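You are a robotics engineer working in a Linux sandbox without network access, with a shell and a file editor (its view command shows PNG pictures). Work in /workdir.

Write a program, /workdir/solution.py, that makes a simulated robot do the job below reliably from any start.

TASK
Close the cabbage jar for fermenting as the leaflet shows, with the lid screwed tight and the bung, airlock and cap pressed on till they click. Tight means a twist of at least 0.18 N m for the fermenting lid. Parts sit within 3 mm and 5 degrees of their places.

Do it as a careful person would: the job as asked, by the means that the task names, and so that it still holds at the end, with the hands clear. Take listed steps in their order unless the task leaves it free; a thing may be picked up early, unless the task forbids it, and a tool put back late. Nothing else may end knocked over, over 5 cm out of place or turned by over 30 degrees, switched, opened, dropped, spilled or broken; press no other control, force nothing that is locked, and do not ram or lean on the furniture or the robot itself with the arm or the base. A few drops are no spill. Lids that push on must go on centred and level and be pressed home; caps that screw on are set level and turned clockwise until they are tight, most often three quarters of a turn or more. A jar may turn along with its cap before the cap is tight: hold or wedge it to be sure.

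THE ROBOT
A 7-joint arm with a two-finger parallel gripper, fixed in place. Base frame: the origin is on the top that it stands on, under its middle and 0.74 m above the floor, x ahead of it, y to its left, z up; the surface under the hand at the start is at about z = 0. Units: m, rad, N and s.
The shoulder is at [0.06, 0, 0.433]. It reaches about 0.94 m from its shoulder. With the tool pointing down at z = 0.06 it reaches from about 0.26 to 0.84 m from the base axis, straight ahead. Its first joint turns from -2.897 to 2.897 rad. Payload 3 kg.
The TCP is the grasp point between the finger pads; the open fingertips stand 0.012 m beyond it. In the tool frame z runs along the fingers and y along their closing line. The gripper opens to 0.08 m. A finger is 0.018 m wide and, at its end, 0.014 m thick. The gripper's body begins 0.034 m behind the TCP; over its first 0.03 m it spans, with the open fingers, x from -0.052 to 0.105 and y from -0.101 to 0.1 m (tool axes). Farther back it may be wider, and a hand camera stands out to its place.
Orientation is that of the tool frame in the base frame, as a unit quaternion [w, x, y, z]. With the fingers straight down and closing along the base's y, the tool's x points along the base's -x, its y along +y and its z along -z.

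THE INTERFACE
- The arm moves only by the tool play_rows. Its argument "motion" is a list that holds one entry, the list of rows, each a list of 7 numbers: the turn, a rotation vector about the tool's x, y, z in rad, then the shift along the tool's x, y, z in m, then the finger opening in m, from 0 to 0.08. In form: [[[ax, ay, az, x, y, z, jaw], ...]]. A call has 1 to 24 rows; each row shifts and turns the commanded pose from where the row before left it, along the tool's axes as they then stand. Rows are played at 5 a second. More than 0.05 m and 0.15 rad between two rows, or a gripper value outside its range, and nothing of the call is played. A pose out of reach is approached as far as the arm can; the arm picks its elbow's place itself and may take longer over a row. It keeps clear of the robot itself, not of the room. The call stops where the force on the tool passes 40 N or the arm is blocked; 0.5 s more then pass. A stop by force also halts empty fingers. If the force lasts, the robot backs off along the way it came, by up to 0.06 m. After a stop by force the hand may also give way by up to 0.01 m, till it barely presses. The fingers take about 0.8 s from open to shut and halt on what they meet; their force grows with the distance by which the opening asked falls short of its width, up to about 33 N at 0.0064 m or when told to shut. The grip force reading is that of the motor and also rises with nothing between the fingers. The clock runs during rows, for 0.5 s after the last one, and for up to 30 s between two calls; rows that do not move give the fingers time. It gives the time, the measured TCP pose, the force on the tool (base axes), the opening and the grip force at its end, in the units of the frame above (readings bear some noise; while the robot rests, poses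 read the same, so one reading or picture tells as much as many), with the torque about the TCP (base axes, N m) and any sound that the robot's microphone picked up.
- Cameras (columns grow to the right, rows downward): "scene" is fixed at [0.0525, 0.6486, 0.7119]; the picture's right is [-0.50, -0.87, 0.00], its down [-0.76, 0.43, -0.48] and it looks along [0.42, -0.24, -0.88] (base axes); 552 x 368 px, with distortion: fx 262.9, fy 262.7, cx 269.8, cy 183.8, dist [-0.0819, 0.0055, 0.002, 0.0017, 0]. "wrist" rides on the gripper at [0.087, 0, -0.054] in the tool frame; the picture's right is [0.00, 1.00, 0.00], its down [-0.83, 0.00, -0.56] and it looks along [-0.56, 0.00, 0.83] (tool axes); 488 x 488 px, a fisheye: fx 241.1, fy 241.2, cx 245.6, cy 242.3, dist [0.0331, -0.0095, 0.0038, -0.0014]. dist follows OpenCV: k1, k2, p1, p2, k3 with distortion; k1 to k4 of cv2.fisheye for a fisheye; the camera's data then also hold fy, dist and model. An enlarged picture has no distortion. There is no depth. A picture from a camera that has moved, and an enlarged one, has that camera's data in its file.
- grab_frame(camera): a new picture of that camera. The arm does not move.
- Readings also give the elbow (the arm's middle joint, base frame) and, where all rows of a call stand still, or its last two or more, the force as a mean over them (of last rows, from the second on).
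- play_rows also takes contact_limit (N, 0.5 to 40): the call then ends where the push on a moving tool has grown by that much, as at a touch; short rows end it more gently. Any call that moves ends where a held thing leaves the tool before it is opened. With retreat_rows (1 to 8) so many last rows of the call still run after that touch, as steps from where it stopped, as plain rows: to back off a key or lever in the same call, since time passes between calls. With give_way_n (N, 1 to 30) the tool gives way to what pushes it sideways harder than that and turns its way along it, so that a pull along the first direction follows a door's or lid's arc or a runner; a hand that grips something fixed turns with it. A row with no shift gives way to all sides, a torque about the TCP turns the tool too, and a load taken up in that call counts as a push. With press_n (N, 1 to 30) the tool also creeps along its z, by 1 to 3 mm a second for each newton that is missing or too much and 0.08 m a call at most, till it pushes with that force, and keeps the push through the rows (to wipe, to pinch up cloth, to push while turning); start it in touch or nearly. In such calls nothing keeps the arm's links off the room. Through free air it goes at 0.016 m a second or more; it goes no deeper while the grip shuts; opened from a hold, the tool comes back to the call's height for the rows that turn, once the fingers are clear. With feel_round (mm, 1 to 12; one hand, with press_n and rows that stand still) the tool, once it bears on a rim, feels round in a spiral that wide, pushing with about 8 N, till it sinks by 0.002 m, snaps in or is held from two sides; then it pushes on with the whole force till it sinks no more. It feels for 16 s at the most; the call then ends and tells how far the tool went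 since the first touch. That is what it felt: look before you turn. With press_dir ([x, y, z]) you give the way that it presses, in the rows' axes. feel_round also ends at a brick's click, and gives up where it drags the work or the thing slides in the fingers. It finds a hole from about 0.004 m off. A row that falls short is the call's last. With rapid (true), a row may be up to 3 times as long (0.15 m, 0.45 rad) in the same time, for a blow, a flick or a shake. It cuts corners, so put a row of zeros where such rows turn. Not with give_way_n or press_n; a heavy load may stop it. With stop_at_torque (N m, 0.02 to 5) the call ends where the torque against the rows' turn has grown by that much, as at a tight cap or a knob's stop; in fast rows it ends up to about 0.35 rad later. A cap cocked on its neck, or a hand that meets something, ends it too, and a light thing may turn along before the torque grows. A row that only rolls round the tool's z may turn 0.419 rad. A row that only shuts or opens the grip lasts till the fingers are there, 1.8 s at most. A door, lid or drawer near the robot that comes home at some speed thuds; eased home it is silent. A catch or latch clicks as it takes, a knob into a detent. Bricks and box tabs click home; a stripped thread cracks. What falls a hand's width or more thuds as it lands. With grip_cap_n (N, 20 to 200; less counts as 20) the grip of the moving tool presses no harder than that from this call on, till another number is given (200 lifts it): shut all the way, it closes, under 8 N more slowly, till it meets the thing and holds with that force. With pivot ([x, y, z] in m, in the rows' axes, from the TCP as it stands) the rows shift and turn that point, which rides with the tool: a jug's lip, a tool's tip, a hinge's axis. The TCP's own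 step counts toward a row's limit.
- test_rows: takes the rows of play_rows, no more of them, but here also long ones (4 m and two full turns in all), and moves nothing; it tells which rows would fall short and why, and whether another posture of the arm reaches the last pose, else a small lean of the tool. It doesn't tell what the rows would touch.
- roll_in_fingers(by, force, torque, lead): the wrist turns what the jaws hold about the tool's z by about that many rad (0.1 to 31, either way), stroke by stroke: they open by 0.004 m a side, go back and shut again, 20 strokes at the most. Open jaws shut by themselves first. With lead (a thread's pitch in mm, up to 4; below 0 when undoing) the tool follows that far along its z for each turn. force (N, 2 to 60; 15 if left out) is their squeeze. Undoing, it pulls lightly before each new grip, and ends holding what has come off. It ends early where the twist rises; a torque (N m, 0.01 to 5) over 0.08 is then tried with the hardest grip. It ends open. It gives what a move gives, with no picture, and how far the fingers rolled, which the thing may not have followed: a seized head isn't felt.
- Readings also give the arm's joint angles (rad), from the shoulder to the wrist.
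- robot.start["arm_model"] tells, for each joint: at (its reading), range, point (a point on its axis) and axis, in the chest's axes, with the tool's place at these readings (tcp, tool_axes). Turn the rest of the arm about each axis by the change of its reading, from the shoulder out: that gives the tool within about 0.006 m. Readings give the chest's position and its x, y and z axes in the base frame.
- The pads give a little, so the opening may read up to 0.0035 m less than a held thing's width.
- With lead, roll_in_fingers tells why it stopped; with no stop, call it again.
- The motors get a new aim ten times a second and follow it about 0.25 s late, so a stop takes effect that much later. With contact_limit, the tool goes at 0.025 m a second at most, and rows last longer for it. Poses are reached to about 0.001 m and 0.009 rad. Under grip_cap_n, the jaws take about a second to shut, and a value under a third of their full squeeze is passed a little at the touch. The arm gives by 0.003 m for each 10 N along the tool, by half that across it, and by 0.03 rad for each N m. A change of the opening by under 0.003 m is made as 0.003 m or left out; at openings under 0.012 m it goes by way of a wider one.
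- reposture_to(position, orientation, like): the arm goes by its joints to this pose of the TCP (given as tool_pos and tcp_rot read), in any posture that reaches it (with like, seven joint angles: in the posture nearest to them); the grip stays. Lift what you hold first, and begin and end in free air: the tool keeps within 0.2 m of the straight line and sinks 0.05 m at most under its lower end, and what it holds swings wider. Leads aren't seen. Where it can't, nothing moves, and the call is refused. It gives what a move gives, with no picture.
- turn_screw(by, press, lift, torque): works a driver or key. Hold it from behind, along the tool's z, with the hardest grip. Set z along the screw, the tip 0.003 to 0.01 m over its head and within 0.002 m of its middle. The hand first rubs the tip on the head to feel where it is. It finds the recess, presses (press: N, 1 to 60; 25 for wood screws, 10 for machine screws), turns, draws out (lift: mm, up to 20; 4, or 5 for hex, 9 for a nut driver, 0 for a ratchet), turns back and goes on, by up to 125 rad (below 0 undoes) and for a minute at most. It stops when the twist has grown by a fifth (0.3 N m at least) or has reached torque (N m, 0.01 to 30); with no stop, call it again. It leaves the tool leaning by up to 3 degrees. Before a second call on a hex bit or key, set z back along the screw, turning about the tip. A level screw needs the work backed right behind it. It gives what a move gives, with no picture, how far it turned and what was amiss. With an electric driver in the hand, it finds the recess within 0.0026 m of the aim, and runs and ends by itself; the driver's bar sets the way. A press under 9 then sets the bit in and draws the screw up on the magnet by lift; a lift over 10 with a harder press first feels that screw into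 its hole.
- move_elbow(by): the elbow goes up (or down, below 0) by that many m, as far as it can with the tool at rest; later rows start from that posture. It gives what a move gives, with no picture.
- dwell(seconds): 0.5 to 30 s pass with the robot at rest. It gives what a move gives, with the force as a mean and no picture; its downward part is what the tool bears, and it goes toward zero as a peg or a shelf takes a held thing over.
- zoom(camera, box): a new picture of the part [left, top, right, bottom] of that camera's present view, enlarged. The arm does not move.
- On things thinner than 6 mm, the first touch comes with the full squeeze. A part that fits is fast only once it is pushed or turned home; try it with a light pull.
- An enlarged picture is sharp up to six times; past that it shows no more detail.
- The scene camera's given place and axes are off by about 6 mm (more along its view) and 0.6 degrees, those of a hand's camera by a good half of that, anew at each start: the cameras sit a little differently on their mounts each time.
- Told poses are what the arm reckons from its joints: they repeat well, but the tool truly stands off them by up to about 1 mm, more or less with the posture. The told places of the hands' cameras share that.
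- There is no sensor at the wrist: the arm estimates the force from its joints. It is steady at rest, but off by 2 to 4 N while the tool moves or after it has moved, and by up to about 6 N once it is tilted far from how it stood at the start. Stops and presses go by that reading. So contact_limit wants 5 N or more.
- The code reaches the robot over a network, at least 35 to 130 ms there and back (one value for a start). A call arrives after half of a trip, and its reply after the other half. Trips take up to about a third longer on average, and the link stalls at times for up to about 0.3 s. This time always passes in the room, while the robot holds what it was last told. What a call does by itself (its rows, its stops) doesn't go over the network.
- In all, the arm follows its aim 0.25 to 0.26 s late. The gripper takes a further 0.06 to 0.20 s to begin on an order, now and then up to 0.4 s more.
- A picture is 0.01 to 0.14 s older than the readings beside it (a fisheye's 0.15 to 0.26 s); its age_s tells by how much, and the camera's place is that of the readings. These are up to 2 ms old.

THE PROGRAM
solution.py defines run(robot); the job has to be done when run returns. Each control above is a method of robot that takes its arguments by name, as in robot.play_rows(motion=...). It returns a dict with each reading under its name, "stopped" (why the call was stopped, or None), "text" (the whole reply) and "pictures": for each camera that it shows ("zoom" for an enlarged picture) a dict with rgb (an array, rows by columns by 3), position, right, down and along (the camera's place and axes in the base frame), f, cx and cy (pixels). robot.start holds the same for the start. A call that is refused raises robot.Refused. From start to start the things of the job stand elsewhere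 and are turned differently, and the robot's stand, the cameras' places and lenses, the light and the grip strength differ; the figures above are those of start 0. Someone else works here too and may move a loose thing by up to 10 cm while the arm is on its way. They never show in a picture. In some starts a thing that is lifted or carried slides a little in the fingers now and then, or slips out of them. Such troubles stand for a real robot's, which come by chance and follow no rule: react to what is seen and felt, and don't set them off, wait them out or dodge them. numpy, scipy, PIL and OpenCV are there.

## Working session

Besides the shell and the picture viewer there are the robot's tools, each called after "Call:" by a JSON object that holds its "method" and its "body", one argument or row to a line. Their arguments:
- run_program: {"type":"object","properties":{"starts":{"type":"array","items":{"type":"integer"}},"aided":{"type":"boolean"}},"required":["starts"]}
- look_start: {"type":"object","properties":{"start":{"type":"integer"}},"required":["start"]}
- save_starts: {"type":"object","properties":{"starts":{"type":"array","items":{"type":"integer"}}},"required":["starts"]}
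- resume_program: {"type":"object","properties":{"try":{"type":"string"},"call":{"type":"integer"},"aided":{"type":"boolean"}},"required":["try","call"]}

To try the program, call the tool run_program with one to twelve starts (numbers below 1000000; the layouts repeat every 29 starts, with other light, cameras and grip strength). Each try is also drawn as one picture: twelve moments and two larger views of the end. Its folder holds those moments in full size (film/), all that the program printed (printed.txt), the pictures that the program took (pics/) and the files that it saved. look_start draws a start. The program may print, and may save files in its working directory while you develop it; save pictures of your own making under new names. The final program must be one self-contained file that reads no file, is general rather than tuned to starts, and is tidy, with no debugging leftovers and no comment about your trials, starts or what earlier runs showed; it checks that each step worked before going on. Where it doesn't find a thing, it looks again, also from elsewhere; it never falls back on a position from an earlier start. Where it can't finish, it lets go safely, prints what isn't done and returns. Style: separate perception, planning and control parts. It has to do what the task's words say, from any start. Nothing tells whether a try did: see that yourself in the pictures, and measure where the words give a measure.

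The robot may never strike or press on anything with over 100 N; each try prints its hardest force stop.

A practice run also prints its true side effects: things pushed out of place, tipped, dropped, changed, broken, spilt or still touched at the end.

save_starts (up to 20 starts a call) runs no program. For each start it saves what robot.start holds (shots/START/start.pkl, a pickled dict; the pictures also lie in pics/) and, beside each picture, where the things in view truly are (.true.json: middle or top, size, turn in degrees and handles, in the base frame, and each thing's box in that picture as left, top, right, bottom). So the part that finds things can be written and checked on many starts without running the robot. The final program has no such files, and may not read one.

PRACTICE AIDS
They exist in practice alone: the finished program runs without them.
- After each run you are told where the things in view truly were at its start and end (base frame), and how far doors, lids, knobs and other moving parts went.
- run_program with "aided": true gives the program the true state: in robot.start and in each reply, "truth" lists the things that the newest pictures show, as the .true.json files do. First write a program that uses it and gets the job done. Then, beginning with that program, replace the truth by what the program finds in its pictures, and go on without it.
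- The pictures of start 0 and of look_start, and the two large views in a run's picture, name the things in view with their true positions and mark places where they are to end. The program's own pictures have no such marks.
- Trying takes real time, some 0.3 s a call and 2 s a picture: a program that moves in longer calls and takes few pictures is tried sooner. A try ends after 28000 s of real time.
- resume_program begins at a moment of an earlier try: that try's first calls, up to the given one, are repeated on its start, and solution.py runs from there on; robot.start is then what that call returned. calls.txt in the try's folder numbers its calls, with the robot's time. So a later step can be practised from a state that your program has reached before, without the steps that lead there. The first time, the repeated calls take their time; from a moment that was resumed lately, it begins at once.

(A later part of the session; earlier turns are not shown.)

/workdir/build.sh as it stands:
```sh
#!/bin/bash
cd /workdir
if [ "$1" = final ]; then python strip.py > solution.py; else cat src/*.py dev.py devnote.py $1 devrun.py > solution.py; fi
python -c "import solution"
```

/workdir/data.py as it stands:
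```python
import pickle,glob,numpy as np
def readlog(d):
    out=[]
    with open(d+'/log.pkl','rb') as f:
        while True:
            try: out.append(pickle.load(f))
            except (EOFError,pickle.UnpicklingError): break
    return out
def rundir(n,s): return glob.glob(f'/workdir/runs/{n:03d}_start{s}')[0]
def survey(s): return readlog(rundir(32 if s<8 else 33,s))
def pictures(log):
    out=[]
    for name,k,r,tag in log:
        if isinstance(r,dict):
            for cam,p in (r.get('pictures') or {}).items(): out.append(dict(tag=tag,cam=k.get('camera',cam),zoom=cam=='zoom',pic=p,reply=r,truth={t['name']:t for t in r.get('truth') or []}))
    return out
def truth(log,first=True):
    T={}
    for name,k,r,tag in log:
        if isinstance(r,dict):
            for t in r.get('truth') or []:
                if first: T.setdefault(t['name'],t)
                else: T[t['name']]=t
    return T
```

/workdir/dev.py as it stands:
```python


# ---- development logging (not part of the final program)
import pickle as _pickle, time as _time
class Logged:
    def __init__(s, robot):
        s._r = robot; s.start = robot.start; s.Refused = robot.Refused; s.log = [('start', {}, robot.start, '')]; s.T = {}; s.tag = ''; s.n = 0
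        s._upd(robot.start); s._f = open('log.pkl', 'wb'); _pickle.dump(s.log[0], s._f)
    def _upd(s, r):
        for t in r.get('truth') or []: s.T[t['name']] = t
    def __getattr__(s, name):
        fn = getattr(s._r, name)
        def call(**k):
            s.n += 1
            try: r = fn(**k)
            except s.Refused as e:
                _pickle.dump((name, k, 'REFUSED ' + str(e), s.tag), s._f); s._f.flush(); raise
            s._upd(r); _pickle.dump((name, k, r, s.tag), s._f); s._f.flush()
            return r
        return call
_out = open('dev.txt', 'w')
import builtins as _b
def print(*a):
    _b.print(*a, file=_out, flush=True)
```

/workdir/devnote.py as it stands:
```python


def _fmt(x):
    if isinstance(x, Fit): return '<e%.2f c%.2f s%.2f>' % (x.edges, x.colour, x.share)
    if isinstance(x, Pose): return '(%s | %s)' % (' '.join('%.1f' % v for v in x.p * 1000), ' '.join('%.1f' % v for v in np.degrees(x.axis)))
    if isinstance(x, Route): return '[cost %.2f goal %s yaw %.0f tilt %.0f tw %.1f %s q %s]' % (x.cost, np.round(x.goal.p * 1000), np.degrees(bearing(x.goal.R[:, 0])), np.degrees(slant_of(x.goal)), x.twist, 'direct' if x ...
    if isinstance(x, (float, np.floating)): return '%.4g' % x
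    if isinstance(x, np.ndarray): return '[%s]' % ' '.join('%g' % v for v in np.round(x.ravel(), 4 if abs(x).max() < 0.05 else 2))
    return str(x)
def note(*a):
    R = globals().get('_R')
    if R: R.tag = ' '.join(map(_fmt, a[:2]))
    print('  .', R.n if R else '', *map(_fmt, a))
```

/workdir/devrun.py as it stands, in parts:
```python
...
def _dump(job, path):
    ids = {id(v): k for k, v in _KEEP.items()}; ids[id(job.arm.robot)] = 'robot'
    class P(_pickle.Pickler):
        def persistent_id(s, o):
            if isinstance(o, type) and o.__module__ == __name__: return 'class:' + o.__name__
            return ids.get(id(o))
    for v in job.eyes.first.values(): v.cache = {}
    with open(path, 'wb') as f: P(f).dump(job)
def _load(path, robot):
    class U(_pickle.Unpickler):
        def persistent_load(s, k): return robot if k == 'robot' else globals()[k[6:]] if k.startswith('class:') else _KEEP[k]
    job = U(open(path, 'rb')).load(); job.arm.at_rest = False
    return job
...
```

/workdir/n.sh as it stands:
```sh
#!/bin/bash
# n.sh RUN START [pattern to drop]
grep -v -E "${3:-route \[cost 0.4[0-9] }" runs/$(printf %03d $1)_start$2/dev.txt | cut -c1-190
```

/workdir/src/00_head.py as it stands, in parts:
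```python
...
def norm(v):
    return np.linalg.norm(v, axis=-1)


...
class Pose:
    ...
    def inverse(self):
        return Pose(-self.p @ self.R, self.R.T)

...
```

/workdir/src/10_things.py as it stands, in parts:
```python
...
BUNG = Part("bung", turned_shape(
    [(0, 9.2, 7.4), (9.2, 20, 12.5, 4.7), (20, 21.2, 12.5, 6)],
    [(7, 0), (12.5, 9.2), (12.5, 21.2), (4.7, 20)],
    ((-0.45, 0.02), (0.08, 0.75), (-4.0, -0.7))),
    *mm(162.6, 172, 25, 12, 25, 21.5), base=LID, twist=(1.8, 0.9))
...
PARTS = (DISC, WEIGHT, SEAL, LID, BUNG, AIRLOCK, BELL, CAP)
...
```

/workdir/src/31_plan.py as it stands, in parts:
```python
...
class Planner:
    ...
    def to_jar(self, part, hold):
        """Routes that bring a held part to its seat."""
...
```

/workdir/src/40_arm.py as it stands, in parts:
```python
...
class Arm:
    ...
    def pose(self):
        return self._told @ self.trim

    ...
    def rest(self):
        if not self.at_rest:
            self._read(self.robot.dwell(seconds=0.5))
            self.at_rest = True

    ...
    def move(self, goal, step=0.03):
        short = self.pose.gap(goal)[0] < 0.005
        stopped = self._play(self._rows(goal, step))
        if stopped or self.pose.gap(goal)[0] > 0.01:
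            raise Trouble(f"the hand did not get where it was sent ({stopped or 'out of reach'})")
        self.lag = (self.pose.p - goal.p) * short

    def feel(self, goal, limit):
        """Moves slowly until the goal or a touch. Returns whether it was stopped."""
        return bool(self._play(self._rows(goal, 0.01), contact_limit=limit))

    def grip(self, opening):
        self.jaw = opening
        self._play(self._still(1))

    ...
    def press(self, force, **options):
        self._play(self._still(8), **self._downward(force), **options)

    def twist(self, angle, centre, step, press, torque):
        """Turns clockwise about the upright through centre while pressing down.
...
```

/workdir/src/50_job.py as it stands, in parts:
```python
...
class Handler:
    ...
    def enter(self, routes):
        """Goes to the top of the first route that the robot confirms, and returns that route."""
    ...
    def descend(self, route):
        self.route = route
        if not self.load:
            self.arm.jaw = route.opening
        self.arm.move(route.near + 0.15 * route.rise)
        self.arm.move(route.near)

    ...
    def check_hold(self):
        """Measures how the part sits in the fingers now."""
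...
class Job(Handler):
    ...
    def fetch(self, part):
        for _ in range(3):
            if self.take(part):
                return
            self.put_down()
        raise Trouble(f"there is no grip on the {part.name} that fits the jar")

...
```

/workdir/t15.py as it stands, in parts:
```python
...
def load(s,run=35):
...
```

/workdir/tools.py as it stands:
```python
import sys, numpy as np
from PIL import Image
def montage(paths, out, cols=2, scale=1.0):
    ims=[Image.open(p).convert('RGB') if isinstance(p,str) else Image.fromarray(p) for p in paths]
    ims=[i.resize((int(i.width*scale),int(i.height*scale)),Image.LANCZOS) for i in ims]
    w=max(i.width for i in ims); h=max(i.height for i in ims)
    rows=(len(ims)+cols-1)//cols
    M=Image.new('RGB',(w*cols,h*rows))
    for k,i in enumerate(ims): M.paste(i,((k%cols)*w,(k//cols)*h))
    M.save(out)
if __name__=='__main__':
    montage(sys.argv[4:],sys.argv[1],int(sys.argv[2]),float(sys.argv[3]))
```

```bash
cd /workdir; ls runs | tail -12; for s in 13 14; do echo START $s; ./n.sh 39 $s | sed -n '/===== bung/,$p' | head -75; done
```

```text
035_start0
035_start13
035_start14
035_start9
036_start13
037_start13
037_start14
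038_start13
039_start0
039_start13
039_start14
039_start9
START 13
  . 187 ===== bung
  . 187 route [cost 1.61 goal [ 125. -363.   25.] yaw 150 tilt 0 tw 0.0 direct q [-1.4 -0.4 -0.   2.8 -0.   0.8 -0.9]]
  . 195 close look bung <e0.97 c1.00 s1.00>
  . 195 correction 0.001941 0 0.01358
  . 199 gripped bung 0.0224 3.4 [0.0005 0.0004 0.0001]
  . 201 route [cost 0.60 goal [ 361. -255.  188.] yaw -105 tilt 0 tw 1.8 direct q [-0.9 -0.4  0.2  2.7  0.1  0.8 -2.1]]
  . 207 in hand bung <e0.70 c0.77 s0.89> shift [0.16 0.13 -0.1] turn [-0 0.37 0]
  . 211 at mouth [-0.06 -0.53 12.3] 0.003956
  . 212 lowered [0.14 0.47 7.8] [0.1, -0.1, -0.6] False
  . 213 lowered [0.14 -0.03 7] [1.3, 0.5, -1.3] False
  . 216 in hand bung <e0.70 c0.86 s0.80> shift [-0.43 -0.06 -2.36] turn [0.31 -0.3 0]
  . 220 at mouth [-0.02 -0.24 12.35] 0.005941
  . 221 lowered [0.58 -0.64 7.95] [0.7, -1.0, -1.0] False
  . 222 lowered [0.77 -0.54 7.75] [0.8, -0.8, -1.2] False
  . 225 in hand bung <e0.87 c0.79 s0.79> shift [-0.57 0.15 -1.19] turn [-0.61 -2.19 -0.01]
  . 229 at mouth [0.29 0.31 11.96] 0.005971
  . 230 lowered [0.49 0.51 8.56] [0.3, 0.2, -2.4] False
  . 231 lowered [0.09 0.01 7.56] [-0.2, -0.3, -2.0] False
  . 234 in hand bung <e0.75 c0.84 s0.75> shift [-1.53 -0.23 -1.82] turn [0.8 3.23 0.01]
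  . 238 at mouth [-0.13 -0.2 12.39] 0.003395
  . 239 lowered [-0.13 0.79 1.89] [-1.1, -0.9, 0.9] False
  . 240 hard grip 0.0247 42
  . 241 pressed 10 [-0 0.0007 0.0018] [-2.0, 1.2, 8.3] False
  . 242 pressed 15 [0.0001 0.0007 0.0018] [-4.0, 2.6, 14.5] False
  . 243 turned 1.522 [0.0024 0.0015 0.0019] [-0.18, -0.16, 0.01] False
  . 244 turned 1.24 [0.0019 -0.0004 0.0018] [-0.24, -0.15, -0.04] False
  . 245 turned 0.9607 [0.0011 -0.0019 0.0019] [-0.31, -0.02, -0.04] False
  . 246 turned 0.6743 [0.0002 -0.0022 0.0018] [-0.28, 0.02, 0.02] False
  . 247 turned 0.3978 [-0.0013 -0.0026 0.0019] [-0.2, -0.04, 0.07] False
  . 248 turned 0.1157 [-0.0033 -0.0019 0.0016] [-0.35, 0.23, -0.13] False
  . 253 turned 1.53 [0.0004 0.0019 0.0017] [-0.39, -0.46, -0.06] False
  . 254 turned 1.246 [0.001 0.0019 0.0019] [-0.2, -0.31, 0.04] False
  . 255 pressed 20 [0.0011 0.002 0.0018] [-0.7, 4.9, 18.4] False
  . 256 pressed 25 [0.0011 0.002 0.0017] [-2.8, 6.5, 26.5] False
  . 257 pressed 30 [0.0011 0.002 0.0017] [-4.3, 7.7, 32.1] False
  . 258 turned 0.9683 [0.001 0.0019 0.0019] [-0.24, 0.02, 0.01] False
  . 259 turned 0.6863 [0.001 0.001 0.0021] [-0.09, -0.18, -0.18] False
  . 260 turned 0.4119 [0.0007 -0.0002 0.0019] [-0.07, 0.13, 0.0] False
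  . 261 turned 0.1299 [-0.0002 -0.0009 0.0019] [-0.2, -0.1, -0.04] False
  . 266 turned 1.524 [-0.0012 0.0002 0.0018] [-0.14, 0.21, -0.08] False
  . 267 turned 1.242 [-0.0005 0.0002 0.0019] [-0.47, -0.16, 0.04] False
  . 268 turned 0.9624 [-0.0005 -0.0005 0.0018] [-0.33, 0.11, 0.06] False
  . 269 turned 0.6842 [-0.001 -0.0002 0.0018] [-0.55, -0.21, 0.04] False
bung: the bung does not click
  . 278 on jar bung <e0.91 c0.96 s1.00> (-0.4 -0.1 0.5 | 0.1 -0.2 57.3)
  . 278 route [cost 0.60 goal [ 360. -255.  188.] yaw -105 tilt -0 tw 1.8 direct q [-0.9 -0.3  0.2  2.7  0.1  0.8 -2.1]]
  . 286 gripped bung 0.0243 11.4 [0.0003 -0.0001 0.0002]
  . 287 hard grip 0.0236 40.8
  . 288 pressed 10 [0.0004 -0.0002 0.0002] [-1.2, 2.0, 7.7] False
  . 289 pressed 15 [0.0004 -0.0002 0.0002] [-3.9, 4.3, 17.2] False
  . 290 turned 1.518 [0.0002 0.0009 0.0002] [-0.08, 0.05, -0.02] True
  . 299 on jar bung <e0.81 c0.95 s1.00> (-0.0 0.1 0.2 | 0.1 -0.4 57.3)
  . 299 ===== airlock
  . 299 route [cost 4.11 goal [ 192. -348.   17.] yaw 60 tilt 0 tw 0.0 REGRIP q [-1.2 -0.4 -0.   2.7 -0.   0.8  0.9]]
  . 307 close look airlock <e0.89 c0.39 s1.00> <e0.45 c0.29 s1.00>
  . 307 correction 0.002735 0.01185 0.02883
  . 311 gripped airlock 0.0327 21.2 [-0.0001 0.0007 -0.0007]
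  . 322 route [cost 0.79 goal [551. -45.  18.] yaw -90 tilt 46 tw 0.0 direct q [ 0.2  0.1  0.   2.3 -0.8  1.2 -0.8]]
  . 330 close look airlock <e0.88 c0.42 s1.00> <e0.21 c0.28 s1.00>
  . 330 correction 0.004583 0.5199 0.05
  . 331 route [cost 0.87 goal [547. -46.  18.] yaw -61 tilt 46 tw 0.0 direct q [ 0.4 -0.2 -0.3  2.6 -1.2  0.8 -1. ]]
  . 339 close look airlock <e0.91 c0.42 s1.00> <e0.36 c0.22 s1.00>
  . 339 correction 0.0001291 0.001133 0.05
  . 343 gripped airlock 0.0327 26.2 [0.0001 0.0005 0.0008]
  . 352 in hand airlock <e0.85 c0.49 s0.84> shift [0.46 0 0.08] turn [0.01 0.71 -0.01]
  . 356 at mouth [-0.3 0.63 19.25] 0.003734
  . 357 lowered [0.5 -0.07 1.05] [1.6, 0.8, -0.4] False
  . 360 route [cost 0.51 goal [ 361. -255.  226.] yaw -60 tilt 0 tw 0.0 direct q [-0.7 -0.3 -0.   2.7 -0.   0.8 -2.8]]
  . 368 gripped airlock 0.0338 25.7 [-0.0003 0.0001 0.0003]
  . 369 pressed 10 [0.0003 -0.0005 0] [-2.6, 3.2, 10.4] False
  . 370 pressed 15 [0.0007 -0.0008 -0.0002] [-2.8, 3.6, 15.1] False
  . 371 pressed 20 [0.0008 -0.0006 -0.0011] [-4.3, 5.7, 20.0] True
  . 380 on jar airlock <e0.89 c0.56 s1.00> (0.2 -0.2 0.2 | 0.5 -1.1 57.3)
  . 380 ===== bell
  . 380 route [cost 2.03 goal [ 189. -236.   33.] yaw 165 tilt 0 tw 0.0 direct q [-1.7 -0.4  0.6  2.6  0.3  0.8 -1. ]]
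START 14
  . 199 ===== bung
  . 199 route [cost 1.97 goal [405. 194.  25.] yaw 135 tilt 0 tw 0.0 direct q [ 0.5 -0.3  0.   2.7  0.   0.8  1.3]]
  . 207 close look bung <e0.92 c0.97 s1.00>
  . 207 correction 0.001847 0 0.007812
  . 211 gripped bung 0.0223 3.6 [-0.0004 0.0001 0.0003]
  . 213 route [cost 0.57 goal [506. 146. 188.] yaw -135 tilt 0 tw 1.8 direct q [-0.1 -0.1  0.4  2.4  0.1  0.8 -0.5]]
  . 219 in hand bung <e0.70 c0.81 s0.89> shift [-0.41 0.3 0.07] turn [-0.09 -0.12 -0]
  . 223 at mouth [0.55 0 12.12] 0.00503
  . 224 lowered [0.05 0.6 9.22] [0.9, 0.9, 0.1] False
  . 225 lowered [0.05 0.7 8.92] [1.7, 1.5, 0.0] False
  . 228 in hand bung <e0.72 c0.74 s0.92> shift [-0 0.02 -0.21] turn [-0.11 -0.34 -0]
  . 232 at mouth [-0.02 0.04 12.1] 0.005541
  . 233 lowered [0.68 0.44 8.9] [2.9, 2.0, 0.2] False
  . 234 lowered [0.68 0.44 8.8] [2.1, 1.5, 1.8] False
  . 237 in hand bung <e0.67 c0.84 s0.87> shift [0.26 -0.05 -0.11] turn [0.21 1.17 -0]
  . 241 at mouth [0.06 -0.39 11.7] 0.005416
  . 242 lowered [-0.04 0.32 8.3] [2.8, 0.5, -0.2] False
  . 243 lowered [-0.14 0.52 7.6] [2.9, -0.8, -0.1] False
  . 246 in hand bung <e0.72 c0.73 s0.90> shift [-0.25 0.13 -0.72] turn [-0.49 -1.43 -0]
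  . 250 at mouth [-0.07 0.21 11] 0.006099
  . 251 lowered [0.83 0.72 7.2] [4.3, 2.0, -1.8] False
  . 252 lowered [0.63 0.31 6.7] [1.3, 1.1, -1.7] False
  . 255 in hand bung <e0.76 c0.77 s0.89> shift [1.21 -0.02 -1.01] turn [-0.06 5.43 0]
  . 259 at mouth [-0.01 0.32 11.99] 0.005494
  . 260 lowered [0.59 0.12 5.59] [5.5, 1.1, -2.2] False
  . 261 lowered [0.89 0.22 5.39] [2.5, 1.5, 0.8] False
  . 264 in hand bung <e0.69 c0.73 s0.88> shift [-0.52 -0.04 -0.63] turn [0.16 -1.51 -0.01]
  . 268 at mouth [0.17 0.31 11.86] 0.005964
  . 269 lowered [0.27 0.51 7.56] [1.6, 1.2, -0.2] False
  . 270 lowered [0.27 0.51 7.06] [1.2, 0.5, -0.3] False
  . 273 in hand bung <e0.70 c0.94 s0.77> shift [-0.95 -0.1 -0.75] turn [0.33 -0.03 -0.02]
  . 277 at mouth [0.53 -0.52 11.57] 0.005177
  . 278 lowered [1.33 -0.22 8.07] [2.6, 1.4, -0.4] False
  . 279 lowered [1.33 -0.22 7.77] [0.2, 0.4, 0.3] False
  . 282 in hand bung <e0.71 c0.91 s0.77> shift [0.18 -0.03 0.85] turn [0.19 1.95 -0.02]
  . 286 at mouth [-0.22 0.1 11.61] 0.00331
  . 287 lowered [0.78 0.9 6.51] [3.2, 2.1, -0.1] False
  . 288 lowered [0.58 0.8 6.41] [2.5, 2.4, -2.2] False
  . 291 in hand bung <e0.72 c0.91 s0.76> shift [-1.65 0.05 -0.71] turn [-0.09 -4.4 0]
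  . 295 at mouth [0.28 -0.24 12.08] 0.001786
  . 296 lowered [-0.32 0.05 7.08] [2.7, 1.2, 0.4] False
  . 297 lowered [-0.22 0.26 6.38] [1.2, 0.5, -0.4] False
  . 300 in hand bung <e0.74 c0.90 s0.76> shift [0.03 0.05 0] turn [-0.23 0.39 0.01]
  . 304 at mouth [0.49 -0.14 12.27] 0.0005077
  . 305 lowered [1.49 -0.04 4.97] [3.9, 3.0, 0.7] False
  . 306 lowered [1.39 -0.04 4.47] [2.4, 1.8, 0.0] False
bung: the bung does not go on
  . 314 in hand bung <e0.60 c0.96 s0.74> shift [-0.17 -0.07 -1.68] turn [0.23 1.12 -0.01]
  . 318 route [cost 0.71 goal [372. 379.  25.] yaw 0 tilt 0 tw 0.0 direct q [ 0.9 -0.  -0.   2.4 -0.   0.8 -2.3]]
  . 326 close look bung <e0.97 c1.00 s1.00>
  . 326 correction 0.002095 2.829e-17 0.05
  . 330 gripped bung 0.0209 3.4 [-0.0001 -0.0002 -0.0001]
  . 332 route [cost 0.57 goal [506. 146. 188.] yaw -135 tilt 0 tw 1.8 direct q [-0.1 -0.1  0.4  2.4  0.1  0.8 -0.5]]
  . 338 in hand bung <e0.76 c0.88 s0.79> shift [-0.26 0.24 -0.54] turn [-0.02 -0.19 -0]
  . 342 at mouth [0.5 -0.09 12.17] 0.001009
  . 343 lowered [-0.3 0.51 7.27] [0.9, 1.1, 1.9] False
  . 344 lowered [0.1 0.41 6.57] [3.0, 0.2, 0.2] False
  . 347 in hand bung <e0.77 c0.91 s0.78> shift [0 0 -0.44] turn [-0.02 2.32 0]
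  . 351 at mouth [0.19 0.16 11.7] 0.004026
  . 352 lowered [0.6 0.26 6.8] [2.4, 1.3, 0.4] False
  . 353 lowered [0.9 0.46 6.1] [1.9, 2.0, 0.0] False
  . 356 in hand bung <e0.70 c0.90 s0.77> shift [-0.49 0 -0.66] turn [0.09 -1.34 -0]
  . 360 at mouth [0.04 0.13 12.39] 0.003801
  . 361 lowered [-0.36 0.53 7.19] [3.5, 1.0, 0.1] False
  . 362 lowered [-0.26 0.83 6.29] [2.7, 1.1, -0.7] False
  . 365 in hand bung <e0.73 c0.93 s0.75> shift [-0.76 0.02 -0.62] turn [-0.09 -1.1 0]
  . 369 at mouth [-0 -0.06 12.47] 0.002757
  . 370 lowered [0.6 0.53 4.47] [2.7, 1.7, 0.5] False
  . 371 lowered [0.6 0.53 4.47] [1.1, 0.9, 0.7] False
  . 374 in hand bung <e0.71 c0.88 s0.77> shift [0.85 0.02 -1.79] turn [-0.08 1.74 0]
  . 378 at mouth [-0.22 0.76 12.08] 0.005762
  . 379 lowered [0.38 -0.14 7.18] [2.2, 1.6, -0.2] False
  . 380 lowered [0.78 0.16 6.68] [2.5, 1.7, 0.4] False
  . 383 in hand bung <e0.71 c0.84 s0.76> shift [-0.73 -0.06 -1.26] turn [0.09 4.26 -0]
  . 387 at mouth [-0.14 -0.05 12.08] 0.004463
```

```bash
cd /workdir; ls runs | grep 037; for d in runs/037_*; do echo $d; sed -n '/===== bung/,/===== airlock/p' $d/dev.txt | cut -c1-170 | head -50; done; cat lg.py sh.py dv.py
```

```text
037_start13
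037_start14
runs/037_start13
  . 221 ===== bung
  . 221 route [cost 1.61 goal [ 125. -363.   25.] yaw 150 tilt 0 tw 0.0 direct q [-1.4 -0.4 -0.   2.8 -0.   0.8 -0.9]]
  . 229 close look bung <e0.96 c1.00 s1.00>
  . 229 correction 0.001699 0 0.01352
  . 233 gripped bung 0.022 3.8 [-0.0002 -0.0001 -0.0002]
  . 235 route [cost 0.60 goal [ 360. -255.  188.] yaw -105 tilt 0 tw 1.8 direct q [-0.9 -0.4  0.2  2.7  0.1  0.8 -2.1]]
  . 241 in hand bung <e0.74 c0.81 s0.87> shift [-0.6448  0.1507 -0.1403] turn [ 2.590e-02  2.805e-01 -1.000e-04]
  . 244 at mouth [ 0.0007 -0.0005  0.0118] 0.003815
  . 245 lowered [-0.0001  0.0007  0.0002] [-0.2, -1.1, -1.7] False
  . 246 pressed 10 [-0.0001  0.0004 -0.0019] [-3.8, 3.1, 8.1] False
  . 247 pressed 15 [-0.0001  0.0001 -0.0032] [-5.7, 3.4, 15.3] False
  . 248 turned 1.523 [-0.0006 -0.0004 -0.0032] [-0.18, -0.03, 0.07] False
  . 249 turned 1.243 [-0.0005 -0.0001 -0.0032] [-0.15, 0.1, 0.04] False
  . 250 turned 0.9634 [-0.0014  0.0003 -0.0034] [-0.08, 0.0, -0.03] False
  . 251 turned 0.6874 [-0.0016  0.0007 -0.0034] [0.04, 0.02, -0.01] True
  . 254 route [cost 0.47 goal [ 360. -255.  343.] yaw -135 tilt 0 tw 0.0 direct q [-0.7 -0.3 -0.   2.7 -0.   0.8 -1.5]]
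  . 257 route [cost 0.47 goal [ 360. -255.  343.] yaw 45 tilt 0 tw 0.0 direct q [-0.7 -0.3 -0.   2.7 -0.   0.8  1.7]]
  . 260 on jar bung <e0.87 c0.96 s1.00> (-0.0 -0.1 0.1 | 0.2 -0.1 57.3)
  . 260 ===== airlock
runs/037_start14
  . 207 ===== bung
  . 207 route [cost 1.98 goal [405. 194.  25.] yaw 135 tilt 0 tw 0.0 direct q [ 0.5 -0.3  0.   2.7  0.   0.8  1.3]]
  . 215 close look bung <e0.89 c0.96 s1.00>
  . 215 correction 0.001563 0 0.00775
  . 219 gripped bung 0.0223 4.1 [-0.      0.0004  0.0003]
  . 221 route [cost 0.57 goal [506. 145. 188.] yaw -135 tilt 0 tw 1.8 direct q [-0.1 -0.1  0.4  2.4  0.1  0.8 -0.5]]
  . 227 in hand bung <e0.68 c0.77 s0.92> shift [-0.5309  0.177   0.3441] turn [ 0.0621 -0.0443 -0.    ]
  . 230 at mouth [ 0.     -0.0009  0.0121] 0.003405
  . 231 lowered [0.     0.0002 0.0003] [2.0, 0.2, -0.6] False
  . 232 pressed 10 [0.0001 0.0002 0.0002] [-2.2, -0.9, 9.9] False
  . 233 pressed 15 [ 0.0004  0.0007 -0.0019] [-1.9, 0.5, 14.9] False
  . 234 turned 1.51 [ 0.0011  0.0006 -0.0028] [-0.11, 0.17, 0.18] False
  . 235 turned 1.231 [ 0.001   0.0004 -0.0036] [-0.05, 0.08, 0.28] True
  . 238 route [cost 0.42 goal [507. 145. 343.] yaw -90 tilt 0 tw 0.0 direct q [ 0.3 -0.1 -0.   2.4  0.   0.8 -1.3]]
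  . 241 route [cost 0.62 goal [507. 145. 343.] yaw 90 tilt 0 tw 0.0 direct q [ 0.3 -0.1 -0.   2.4  0.   0.8  1.9]]
  . 244 on jar bung <e0.94 c0.96 s1.00> (-0.0 0.0 0.4 | 0.0 -0.0 57.3)
  . 244 ===== airlock
import sys,numpy as np
from data import *
log=readlog(rundir(int(sys.argv[1]),sys.argv[2]))
for spec in sys.argv[3:]:
    lo,hi=map(int,(spec+'-'+spec).split('-')[:2])
    for i in range(lo,min(hi+1,len(log))):
        n,k,r,t=log[i]; kk={a:(np.round(b,3).tolist() if isinstance(b,list) else b) for a,b in k.items() if a not in('motion','orientation','press_dir')}
        if 'motion' in k: m=np.array(k['motion'][0]); kk['rows']=len(m); kk['sum']=np.round(m[:,:6].sum(0),4).tolist(); kk['jaw']=round(m[-1,6],4)
        if not isinstance(r,dict): print(i,n,kk,r); continue
        print(i,n,kk,'->',*[r.get(a) for a in('tool_pos','opening','wrist_force','torque','heard','stopped') if r.get(a) is not None], np.round(r['joint angles'],2) if 'joint angles' in r and '-q' in sys.argv[0:1]+[__import__('os').environ.get('Q','')] else '', r['text'][:200] if n=='test_rows' else '')
# usage: sh.py RUN START call[,call..] [scale] : montage of the pictures taken at these calls (or 'z' for all zooms, 'w' all wide)
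import sys,cv2,numpy as np
from data import *
from tools import montage
log=readlog(rundir(int(sys.argv[1]),sys.argv[2])); ims=[]; sel=sys.argv[3]
lo,hi=(map(int,sel[1:].split('-')) if sel[0] in 'zwa' and len(sel)>1 else (0,9999))
for i,(n,k,r,tag) in enumerate(log):
    if isinstance(r,dict) and r.get('pictures') and ((sel[0] in 'za' and n=='zoom' or sel[0] in 'wa' and n=='grab_frame') and lo<=i<=hi or str(i) in sel.split(',')):
        im=list(r['pictures'].values())[0]['rgb'].copy(); cv2.putText(im,str(i),(5,25),0,0.9,(255,255,255),4); cv2.putText(im,str(i),(5,25),0,0.9,(0,0,0),2); ims.append(im)
sc=float(sys.argv[4]) if len(sys.argv)>4 else 0.7
montage(ims,'tmp/m1.png',min(len(ims),int(1900/(ims[0].shape[1]*sc))),sc)
import importlib,subprocess,sys,glob,numpy as np,cv2,time
from data import *
from tools import montage
import os,tempfile; _d=tempfile.mkdtemp(dir='/workdir/tmp',prefix='lib'); import atexit,shutil; atexit.register(shutil.rmtree,_d)
open(_d+'/lib.py','w').write(''.join(open(f).read() for f in sorted(glob.glob('/workdir/src/*.py')))+open('/workdir/devnote.py').read())
sys.path.insert(0,_d)
import lib as S
from lib import *
NAME={DISC:'follower disc',WEIGHT:'stoneware weight',SEAL:'rim seal',LID:'fermenting lid',BUNG:'rubber bung',AIRLOCK:'airlock',BELL:'airlock bell',CAP:'airlock cap'}
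def toolpose(r): return Pose(r['tool_pos'],Rotation.from_quat(np.roll(r['tcp_rot'],-1)).as_matrix())
def views(log):
    cams={'wrist':Camera(),'scene':Camera()}; out=[]; last=None
    for n,(name,k,r,tag) in enumerate(log):
        if not isinstance(r,dict): continue
        if 'tool_pos' in r: last=r
        for cam,p in (r.get('pictures') or {}).items():
            c=k.get('camera',cam); t=toolpose(last)
            hand=[s.moved(t) for s in (HAND_BODY[:2] if c=='wrist' else HAND_BODY)+fingers(last['opening'])]
            v=View(p,cams[c],hand); v.tag=tag; v.n=n; v.cam=c; v.zoom=cam=='zoom'; v.reading=t; v.opening=last['opening']; v.truth={t['name']:t for t in r.get('truth') or []}
            if not v.zoom: v.learn_wood()
            out.append(v)
    return out
def overlay(v,items,scale=1,crop=None,text=''):
    im=v.rgb.copy(); o=np.zeros(2)
    if crop is not None:
        c=v.project(crop[0]); h=crop[1]/v.pixel_size(crop[0]); scale=crop[2]/(2*h); o=c-h
        im=cv2.warpAffine(im,np.array([[scale,0,-o[0]*scale],[0,scale,-o[1]*scale]]),(crop[2],crop[2]),flags=cv2.INTER_CUBIC)
    elif scale!=1: im=cv2.warpAffine(im,np.array([[scale,0,0],[0,scale,0.]]),tuple((v.size*scale).astype(int).tolist()),flags=cv2.INTER_CUBIC)
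    for it in items:
        ol=Outline(v,*it)
        for p,b in zip(ol.pixels,ol.border): cv2.circle(im,tuple(np.round((p-o)*scale).astype(int).tolist()),1,(255,0,255) if b else (0,255,255),-1)
    if text: cv2.putText(im,text,(3,14),0,0.45,(255,255,255),3); cv2.putText(im,text,(3,14),0,0.45,(0,0,0),1)
    return im
def calibrated(run,s):
    log=readlog(rundir(run,s)); V=views(log); import re as _re
    txt=open(rundir(run,s)+'/dev.txt').read(); m=_re.search(r'holder \((\S+) (\S+) (\S+) .*\[(.*)\]',txt)
    V[1].camera.error=np.array(m.group(4).split(),float)
    return log,V,mm(*map(float,m.groups()[:3]))
```

```bash
cd /workdir; cat > res.py <<'EOF'

def _resume(robot):
    import glob
    t, p = robot.start['time'], robot.start['tool_pos']
    best_ = None
    for path in sorted(glob.glob('/workdir/runs/*/ckpt_*.pkl'), reverse=True):
        try: meta = _pickle.load(open(path + '.meta', 'rb'))
        except Exception: continue
        d = abs(meta[0] - t) / 1000 + norm(np.array(meta[1]) - p) + 0.01 * norm(np.array(meta[2]) - robot.start['joint angles'])
        if best_ is None or d < best_[0]: best_ = d, path
    note('resume from', best_, t)
    job = _load(best_[1], robot)
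    job.arm.reading = robot.start
    name = best_[1].split('ckpt_')[1][:-4]
    return job, [part for part in PARTS[[p.name.split()[-1] for p in PARTS].index(name):]]
EOF
python - <<'EOF'
s=open('/workdir/devrun.py').read()
s=s.replace("    with open(path, 'wb') as f: P(f).dump(job)\n","    with open(path, 'wb') as f: P(f).dump(job)\n    r = job.arm.reading; _pickle.dump((r['time'], r['tool_pos'], r['joint angles']), open(path + '.meta', 'wb'))\n")
open('/workdir/devrun.py','w').write(s)
EOF
cat > mkmeta.py <<'EOF'
import glob,re,pickle,os
from data import *
for d in glob.glob('runs/039_*'):
    log=readlog(d)
    for m in re.finditer(r'\. (\d+) ===== (.*)',open(d+'/dev.txt').read()):
        n=int(m.group(1)); r=[e[2] for e in log[:n+1] if isinstance(e[2],dict) and 'tool_pos' in e[2]][-1]
        p=d+'/ckpt_%s.pkl'%m.group(2).split()[-1]
        print(p,os.path.exists(p),n,log[n][0],r['time'])
        pickle.dump((r['time'],r['tool_pos'],r['joint angles']),open(p+'.meta','wb'))
EOF
python mkmeta.py; ls runs/039_start13; sed -n 183,190p runs/039_start13/calls.txt | cut -c1-150; python lg.py 39 13 184-188; du -sh runs; df -h . | tail -1
```

```text
runs/039_start9/ckpt_disc.pkl True 25 zoom 35.6
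runs/039_start9/ckpt_weight.pkl True 59 zoom 94.4
runs/039_start9/ckpt_seal.pkl True 93 zoom 148.6
runs/039_start9/ckpt_lid.pkl True 168 zoom 249.8
runs/039_start9/ckpt_bung.pkl True 226 zoom 354.1
runs/039_start0/ckpt_disc.pkl True 27 zoom 38.5
runs/039_start0/ckpt_weight.pkl True 73 zoom 120.4
runs/039_start0/ckpt_seal.pkl True 131 zoom 207.6
runs/039_start0/ckpt_lid.pkl True 166 zoom 257.8
runs/039_start0/ckpt_bung.pkl True 224 zoom 360.1
runs/039_start14/ckpt_disc.pkl True 25 zoom 37.6
runs/039_start14/ckpt_weight.pkl True 59 zoom 103.5
runs/039_start14/ckpt_seal.pkl True 93 zoom 153.9
runs/039_start14/ckpt_lid.pkl True 129 zoom 206.2
runs/039_start14/ckpt_bung.pkl True 199 zoom 341.6
runs/039_start13/ckpt_disc.pkl True 25 zoom 32.7
runs/039_start13/ckpt_weight.pkl True 59 zoom 90.4
runs/039_start13/ckpt_seal.pkl True 95 zoom 138.7
runs/039_start13/ckpt_lid.pkl True 129 zoom 181.6
runs/039_start13/ckpt_bung.pkl True 187 zoom 288.6
runs/039_start13/ckpt_airlock.pkl True 299 zoom 436.3
runs/039_start13/ckpt_bell.pkl True 380 zoom 548.4
calls.txt
ckpt_airlock.pkl
ckpt_airlock.pkl.meta
ckpt_bell.pkl
ckpt_bell.pkl.meta
ckpt_bung.pkl
ckpt_bung.pkl.meta
ckpt_disc.pkl
ckpt_disc.pkl.meta
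ckpt_lid.pkl
ckpt_lid.pkl.meta
ckpt_seal.pkl
ckpt_seal.pkl.meta
ckpt_weight.pkl
ckpt_weight.pkl.meta
dev.txt
film
film.png
log.pkl
pics
printed.txt
solution.py
183 282.5 s dwell
184 282.5 s zoom
185 287.6 s reposture_to
186 288.6 s dwell
187 288.7 s zoom
188 294.6 s reposture_to
189 294.7 s test_rows
190 295.8 s dwell
184 zoom {'camera': 'wrist', 'box': [185, 118, 302, 236]} ->  
185 reposture_to {'position': [0.36, -0.255, 0.343], 'like': [-0.705, -0.339, -0.0, 2.68, -0.0, 0.8, 1.652]} -> [0.3599, -0.2551, 0.3428] 0.0555 [0.3, 0.2, -1.8] [0.06, -0.03, -0.04]  
186 dwell {'seconds': 0.5} -> [0.3599, -0.2551, 0.3428] 0.0555 [0.4, 0.2, -1.9] [0.07, -0.01, -0.04]  
187 zoom {'camera': 'wrist', 'box': [185, 119, 302, 236]} ->  
188 reposture_to {'position': [0.125, -0.363, 0.342], 'like': [-1.394, -0.42, -0.0, 2.755, -0.0, 0.807, -0.87]} -> [0.1248, -0.3634, 0.3426] 0.0555 [2.7, 0.2, -1.5] [0.07, 0.31, -0.11]  
1.4G	runs
/dev/vda        252G  2.8G   79G   4% /
```

```bash
cd /workdir; python sh.py 39 14 z199-300 0.6
```

```text
(no output)
```

View /workdir/tmp/m1.png

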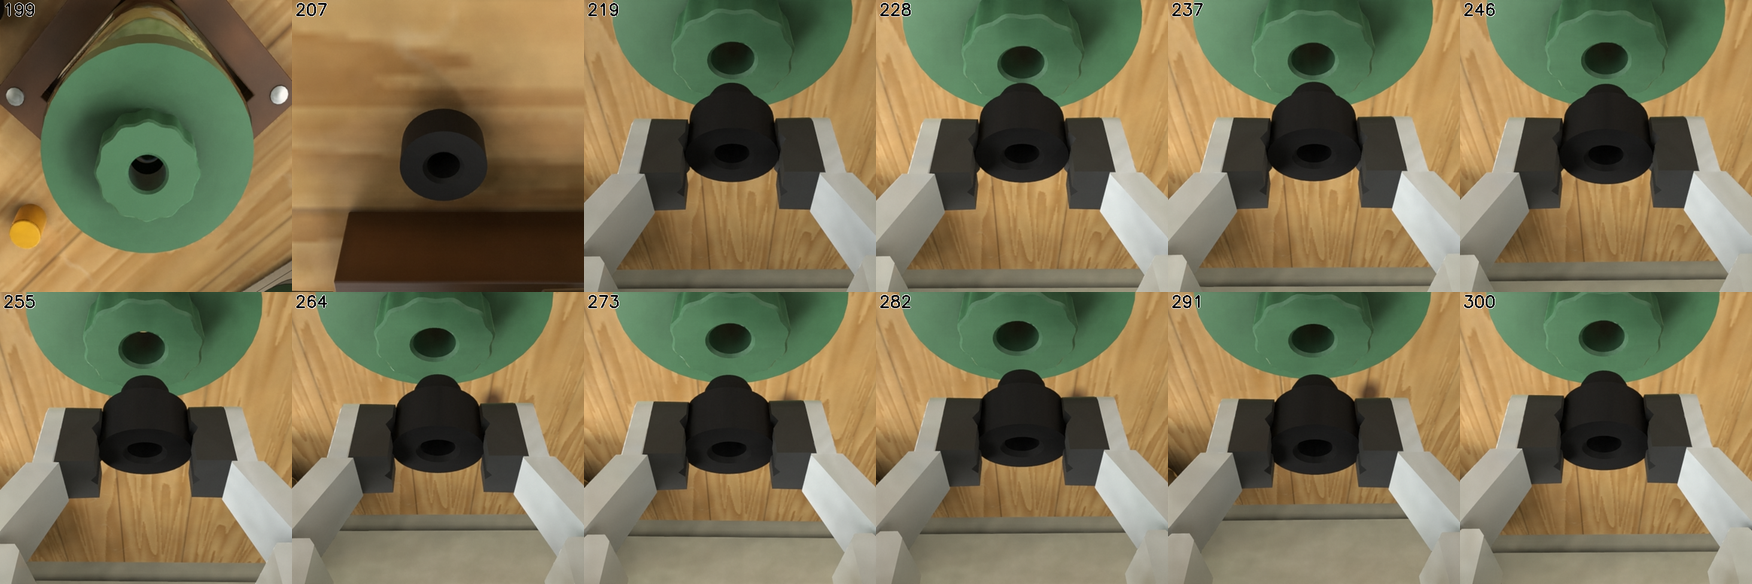

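```bash
cd /workdir; cat > x4.py <<'EOF'

def run(robot):
    job, todo = _resume(robot)
    arm = job.arm; part = BUNG
    job.fetch(part)
    route = job.enter(job.planner.to_jar(part, job.load.hold))
    seated = route.goal @ job.load.hold.inverse()
    job.descend(route)
    for sq in (21.5, 18, 15, 11, 0):
        arm.grip(sq / 1000); arm.rest()
        note('squeeze', sq, arm.opening, arm.reading['grasp_force'])
        job.check_hold()
    goal, above = seated @ job.load.hold, part.mouth - seated.p[2]
    for gap in (0.011, 0.008, 0.005, 0.0025):
        arm.move(goal + Z * (above + gap))
    job.check_hold()
    arm.feel(goal, 6)
    note("lowered", (arm.pose.p - goal.p) * 1000, arm.reading["wrist_force"], arm.opening, arm.reading['grasp_force'])
    job.check_hold()
    for f in (5, 8, 12):
        arm.press(f)
        note("pressed", f, (arm.pose.p - goal.p) * 1000, arm.reading["wrist_force"], arm.opening, arm.reading['grasp_force'], arm.clicked)
        job.check_hold()
    arm.press(10, feel_round=3)
    note("felt", (arm.pose.p - goal.p) * 1000, arm.reading["wrist_force"], arm.opening, arm.reading['text'])
    job.check_hold()
EOF
./build.sh "res.py x4.py"
```

```text
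(no output)
```

Call:
{"method": "resume_program", "body": {
  "try": "039_start14",
  "call": 199,
  "aided": true
}}

```text
start 14: the program ran to its end; ended at 416 s after 54 calls; force stops 0; side effects: kr bung is still touched; picture: runs/040_start14/film.png
truly, at the start (base frame, m): follower disc middle [0.551, 0.291, 0.025], turned 1.0 degrees; stoneware weight middle [0.474, 0.394, 0.02], turned -110.0 degrees; rim seal middle [0.623, 0.544, 0.006], turned 17.0 degrees; airlock bell middle [0.415, 0.047, 0.016], turned 68.0 degrees; fermenting lid middle [0.686, 0.198, 0.021], turned 36.0 degrees; rubber bung middle [0.405, 0.194, 0.011], turned 90.0 degrees; airlock middle [0.262, 0.031, 0.017], turned 57.0 degrees; airlock cap middle [0.375, -0.122, 0.008], turned -101.0 degrees; cabbage jar middle [0.506, 0.145, 0.079], turned -135.0 degrees
truly, at the end (base frame, m): follower disc middle [0.505, 0.146, 0.12], turned -63.0 degrees; stoneware weight middle [0.505, 0.146, 0.119], turned -146.0 degrees; airlock bell middle [0.415, 0.047, 0.016], turned 68.0 degrees; fermenting lid middle [0.505, 0.146, 0.151], turned 101.0 degrees; rubber bung middle [0.505, 0.146, 0.179], turned -178.0 degrees; airlock middle [0.262, 0.031, 0.017], turned 57.0 degrees; airlock cap middle [0.375, -0.122, 0.008], turned -101.0 degrees; cabbage jar middle [0.505, 0.145, 0.079], turned -139.0 degrees; leaflet middle [0.738, -0.023, 0.133], turned -142.0 degrees; drying block middle [0.262, -0.078, 0.011], turned -135.0 degrees
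joint angles: [0.019, 0.251, 0.274, 2.496, -0.197, 0.408, -0.297]
elbow: [0.2151, 0.0251, 0.719]
joints allow a turn about the tool's z of: [3.316, -3.84]
the tool went since the first touch: [-0.0007, 0.0011, -0.0015]
chest position: [-0.0, -0.0001, 0.4332]
chest axes: [[1.0, 0.0, 0.0001], [0.0, 1.0, 0.0001], [-0.0001, -0.0001, 1.0]]
```

```bash
cd /workdir; ls runs | tail -3; ./n.sh 40 14; python sh.py 40 14 z 0.6
```

```text
039_start14
039_start9
040_start14
  . 0 resume from (np.float64(0.00032360679774994503), '/workdir/runs/039_start14/ckpt_bung.pkl') 341.7
  . 0 route [cost 1.97 goal [405. 194.  25.] yaw 135 tilt 0 tw 0.0 direct q [ 0.5 -0.3  0.   2.7  0.   0.8  1.3]]
  . 8 close look bung <e0.91 c0.97 s1.00>
  . 8 correction 0.001945 0 0.007812
  . 12 gripped bung 0.0223 3.3 [0.0001 -0.0003 -0]
  . 14 route [cost 0.57 goal [506. 146. 188.] yaw -135 tilt 0 tw 1.8 direct q [-0.1 -0.1  0.4  2.4  0.1  0.8 -0.5]]
  . 20 squeeze 21.5 0.0245 18.5
  . 21 in hand bung <e0.72 c0.87 s0.87> shift [0.12 0.16 -0.33] turn [0.12 -0.29 0]
  . 23 squeeze 18 0.0241 36
  . 24 in hand bung <e0.72 c0.89 s0.83> shift [-0.0235 -0.0029 0.0064] turn [0.0349 -0.0272 0.0002]
  . 26 squeeze 15 0.0241 35.6
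  . 27 in hand bung <e0.69 c0.85 s0.84> shift [0.012 0.0015 -0.0039] turn [0.0045 0.0297 -0.0001]
  . 29 squeeze 11 0.0241 35.7
  . 30 in hand bung <e0.71 c0.86 s0.84> shift [0.0136 -0.0059 -0.0111] turn [0.0252 -0.0004 0.0001]
  . 32 squeeze 0 0.0241 35.7
  . 33 in hand bung <e0.71 c0.86 s0.84> shift [-0.0183 0.0012 0.009] turn [-0.0136 -0.0333 -0.0002]
  . 39 in hand bung <e0.75 c0.82 s0.84> shift [0.25 -0.02 -0.11] turn [0.05 0.2 0]
  . 40 lowered [0.32 -0.04 7.88] [2.3, -1.3, -0.6] 0.0241 35.7
  . 42 in hand bung <e0.76 c0.75 s0.88> shift [0.48 0.2 -0.38] turn [-0.46 -0.06 -0]
  . 43 pressed 5 [0.18 0.08 7.79] [-0.6, -1.7, 5.0] 0.0241 36.1 False
  . 45 in hand bung <e0.79 c0.82 s0.87> shift [-0.21 0.03 0.11] turn [-0.07 -0.16 -0]
  . 46 pressed 8 [0.17 0.1 7.8] [-1.6, -2.0, 7.7] 0.0241 36 False
  . 48 in hand bung <e0.78 c0.88 s0.83> shift [0.07 0 -0.02] turn [-0 0.13 0]
  . 49 pressed 12 [0.57 0.49 6.69] [-2.0, -0.6, 11.4] 0.0241 35.9 False
  . 51 in hand bung <e0.80 c0.84 s0.84> shift [-0.02 -0.03 0.11] turn [0.08 0.55 0]
  . 52 felt [-0.43 1.33 5.45] [2.2, -4.9, 9.3] 0.0241 time: 414.3
tool_pos: [0.5065, 0.1473, 0.1928]
tcp_rot: [0.001, -0.373, 0.928, -0.005]
wrist_force: [2.2, -4.9, 9.3]
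mean force: [2.58, 0.8, 8.29]
torque: [-0.35, -0.02, 0.1]
opening: 0.0241
grasp_force: 36.1
joint angles: [0.019, 0.251, 0.274, 2.496, -0.197, 0.408, -0.297]
elbow: [0.2151, 0.0251, 0.719]
joints allow a turn about the tool's z of: [3.316, -3.84]
the tool went since the first touch: [-0.0007, 0.0011, -0.0015]
chest position: [-0.0, -0.0001, 0.4332]
chest axes: [[1.0, 0.0, 0.0001], [0.0, 1.0, 0.0001], [-0.0001, -0.0001, 1.0]]
  . 54 in hand bung <e0.72 c0.62 s0.84> shift [0.93 -0.16 -0.61] turn [0.2 2.21 -0.01]
  . 54 cpu 5.336
```

View /workdir/tmp/m1.png

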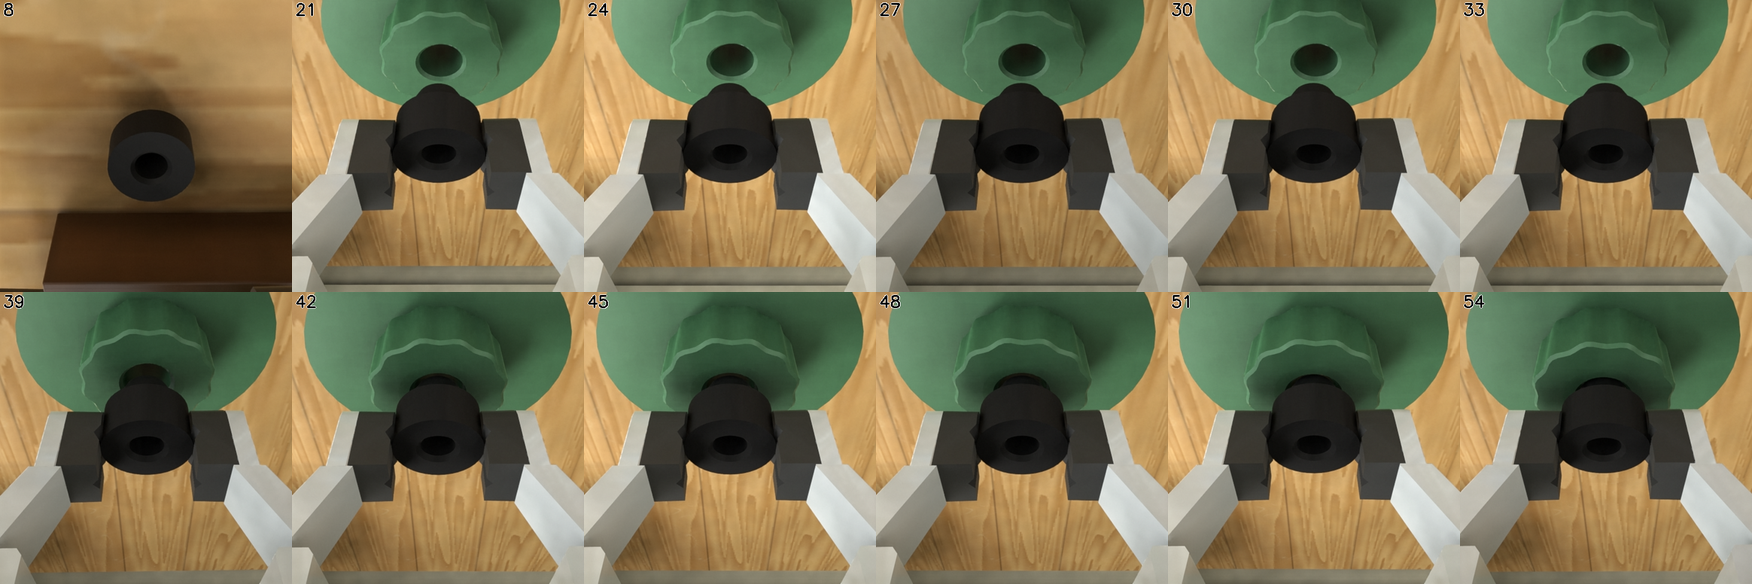

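```bash
cd /workdir; cat > x4.py <<'EOF'

def run(robot):
    job, todo = _resume(robot)
    arm = job.arm; part = BUNG
    part.squeeze = 0.012
    job.fetch(part)
    route = job.enter(job.planner.to_jar(part, job.load.hold))
    seated = route.goal @ job.load.hold.inverse()
    job.descend(route)
    job.check_hold()
    goal, above = seated @ job.load.hold, part.mouth - seated.p[2]
    for gap in (0.011, 0.008, 0.005, 0.0025):
        arm.move(goal + Z * (above + gap))
    arm.feel(goal, 6)
    note("lowered", (arm.pose.p - goal.p) * 1000, arm.reading["wrist_force"], arm.opening, arm.reading['grasp_force'])
    for k in range(12):
        a = arm.twist(0.15, seated.p, 0.05, 7, 0.5)
        note("turned", a[0], (arm.pose.p - goal.p) * 1000, arm.reading["wrist_force"], arm.reading['torque'], arm.clicked)
    job.check_hold()
    for f in (10, 15, 20, 25):
        arm.press(f)
        note("pressed", f, (arm.pose.p - goal.p) * 1000, arm.reading["wrist_force"], arm.opening, arm.reading['grasp_force'], arm.clicked)
    job.check_hold()
EOF
./build.sh "res.py x4.py"
```

```text
(no output)
```

Call:
{"method": "resume_program", "body": {
  "try": "039_start14",
  "call": 199,
  "aided": true
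}}

```text
start 14: the program ran to its end; ended at 357 s after 12 calls; force stops 0; side effects: kr bung is still touched; picture: runs/041_start14/film.png
truly, at the start (base frame, m): follower disc middle [0.551, 0.291, 0.025], turned 1.0 degrees; stoneware weight middle [0.474, 0.394, 0.02], turned -110.0 degrees; rim seal middle [0.623, 0.544, 0.006], turned 17.0 degrees; airlock bell middle [0.415, 0.047, 0.016], turned 68.0 degrees; fermenting lid middle [0.686, 0.198, 0.021], turned 36.0 degrees; rubber bung middle [0.405, 0.194, 0.011], turned 90.0 degrees; airlock middle [0.262, 0.031, 0.017], turned 57.0 degrees; airlock cap middle [0.375, -0.122, 0.008], turned -101.0 degrees; cabbage jar middle [0.506, 0.145, 0.079], turned -135.0 degrees
truly, at the end (base frame, m): follower disc middle [0.506, 0.146, 0.119], turned -60.0 degrees; stoneware weight middle [0.505, 0.146, 0.119], turned -144.0 degrees; airlock bell middle [0.415, 0.047, 0.016], turned 68.0 degrees; fermenting lid middle [0.506, 0.146, 0.151], turned 103.0 degrees; rubber bung middle [0.406, 0.195, 0.011], turned 91.0 degrees; airlock middle [0.262, 0.031, 0.017], turned 57.0 degrees; airlock cap middle [0.375, -0.122, 0.008], turned -101.0 degrees; cabbage jar middle [0.506, 0.146, 0.079], turned -136.0 degrees; drying block middle [0.262, -0.078, 0.011], turned -135.0 degrees; leaflet middle [0.738, -0.023, 0.133], turned -142.0 degrees
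CRASH ack (most recent call last):
  File "solution.py", line 1909, in run
    try: _run(robot)
         ~~~~^^^^^^^
  File "solution.py", line 1862, in run
    job.fetch(part)
    ~~~~~~~~~^^^^^^
  File "solution.py", line 1649, in fetch
    if self.take(part):
       ~~~~~~~~~^^^^^^
  File "solution.py", line 1557, in take
    self.close_on(part, seen)
    ~~~~~~~~~~~~~^^^^^^^^^^^^
  File "solution.py", line 1572, in close_on
    raise Trouble(f"the fingers shut to {1000 * self.arm.opening:.0f} mm, which is not the {part.name}")
<run_path>.Trouble: the fingers shut to 17 mm, which is not the bung

self.close_on(part, seen)
~~~~~~~~~~~~~^^^^^^^^^^^^
File "solution.py", line 1572, in close_on
raise Trouble(f"the fingers shut to {1000 * self.arm.opening:.0f} mm, which is not the {part.name}")
<run_path>.Trouble: the fingers shut to 17 mm, which is not the bung
```

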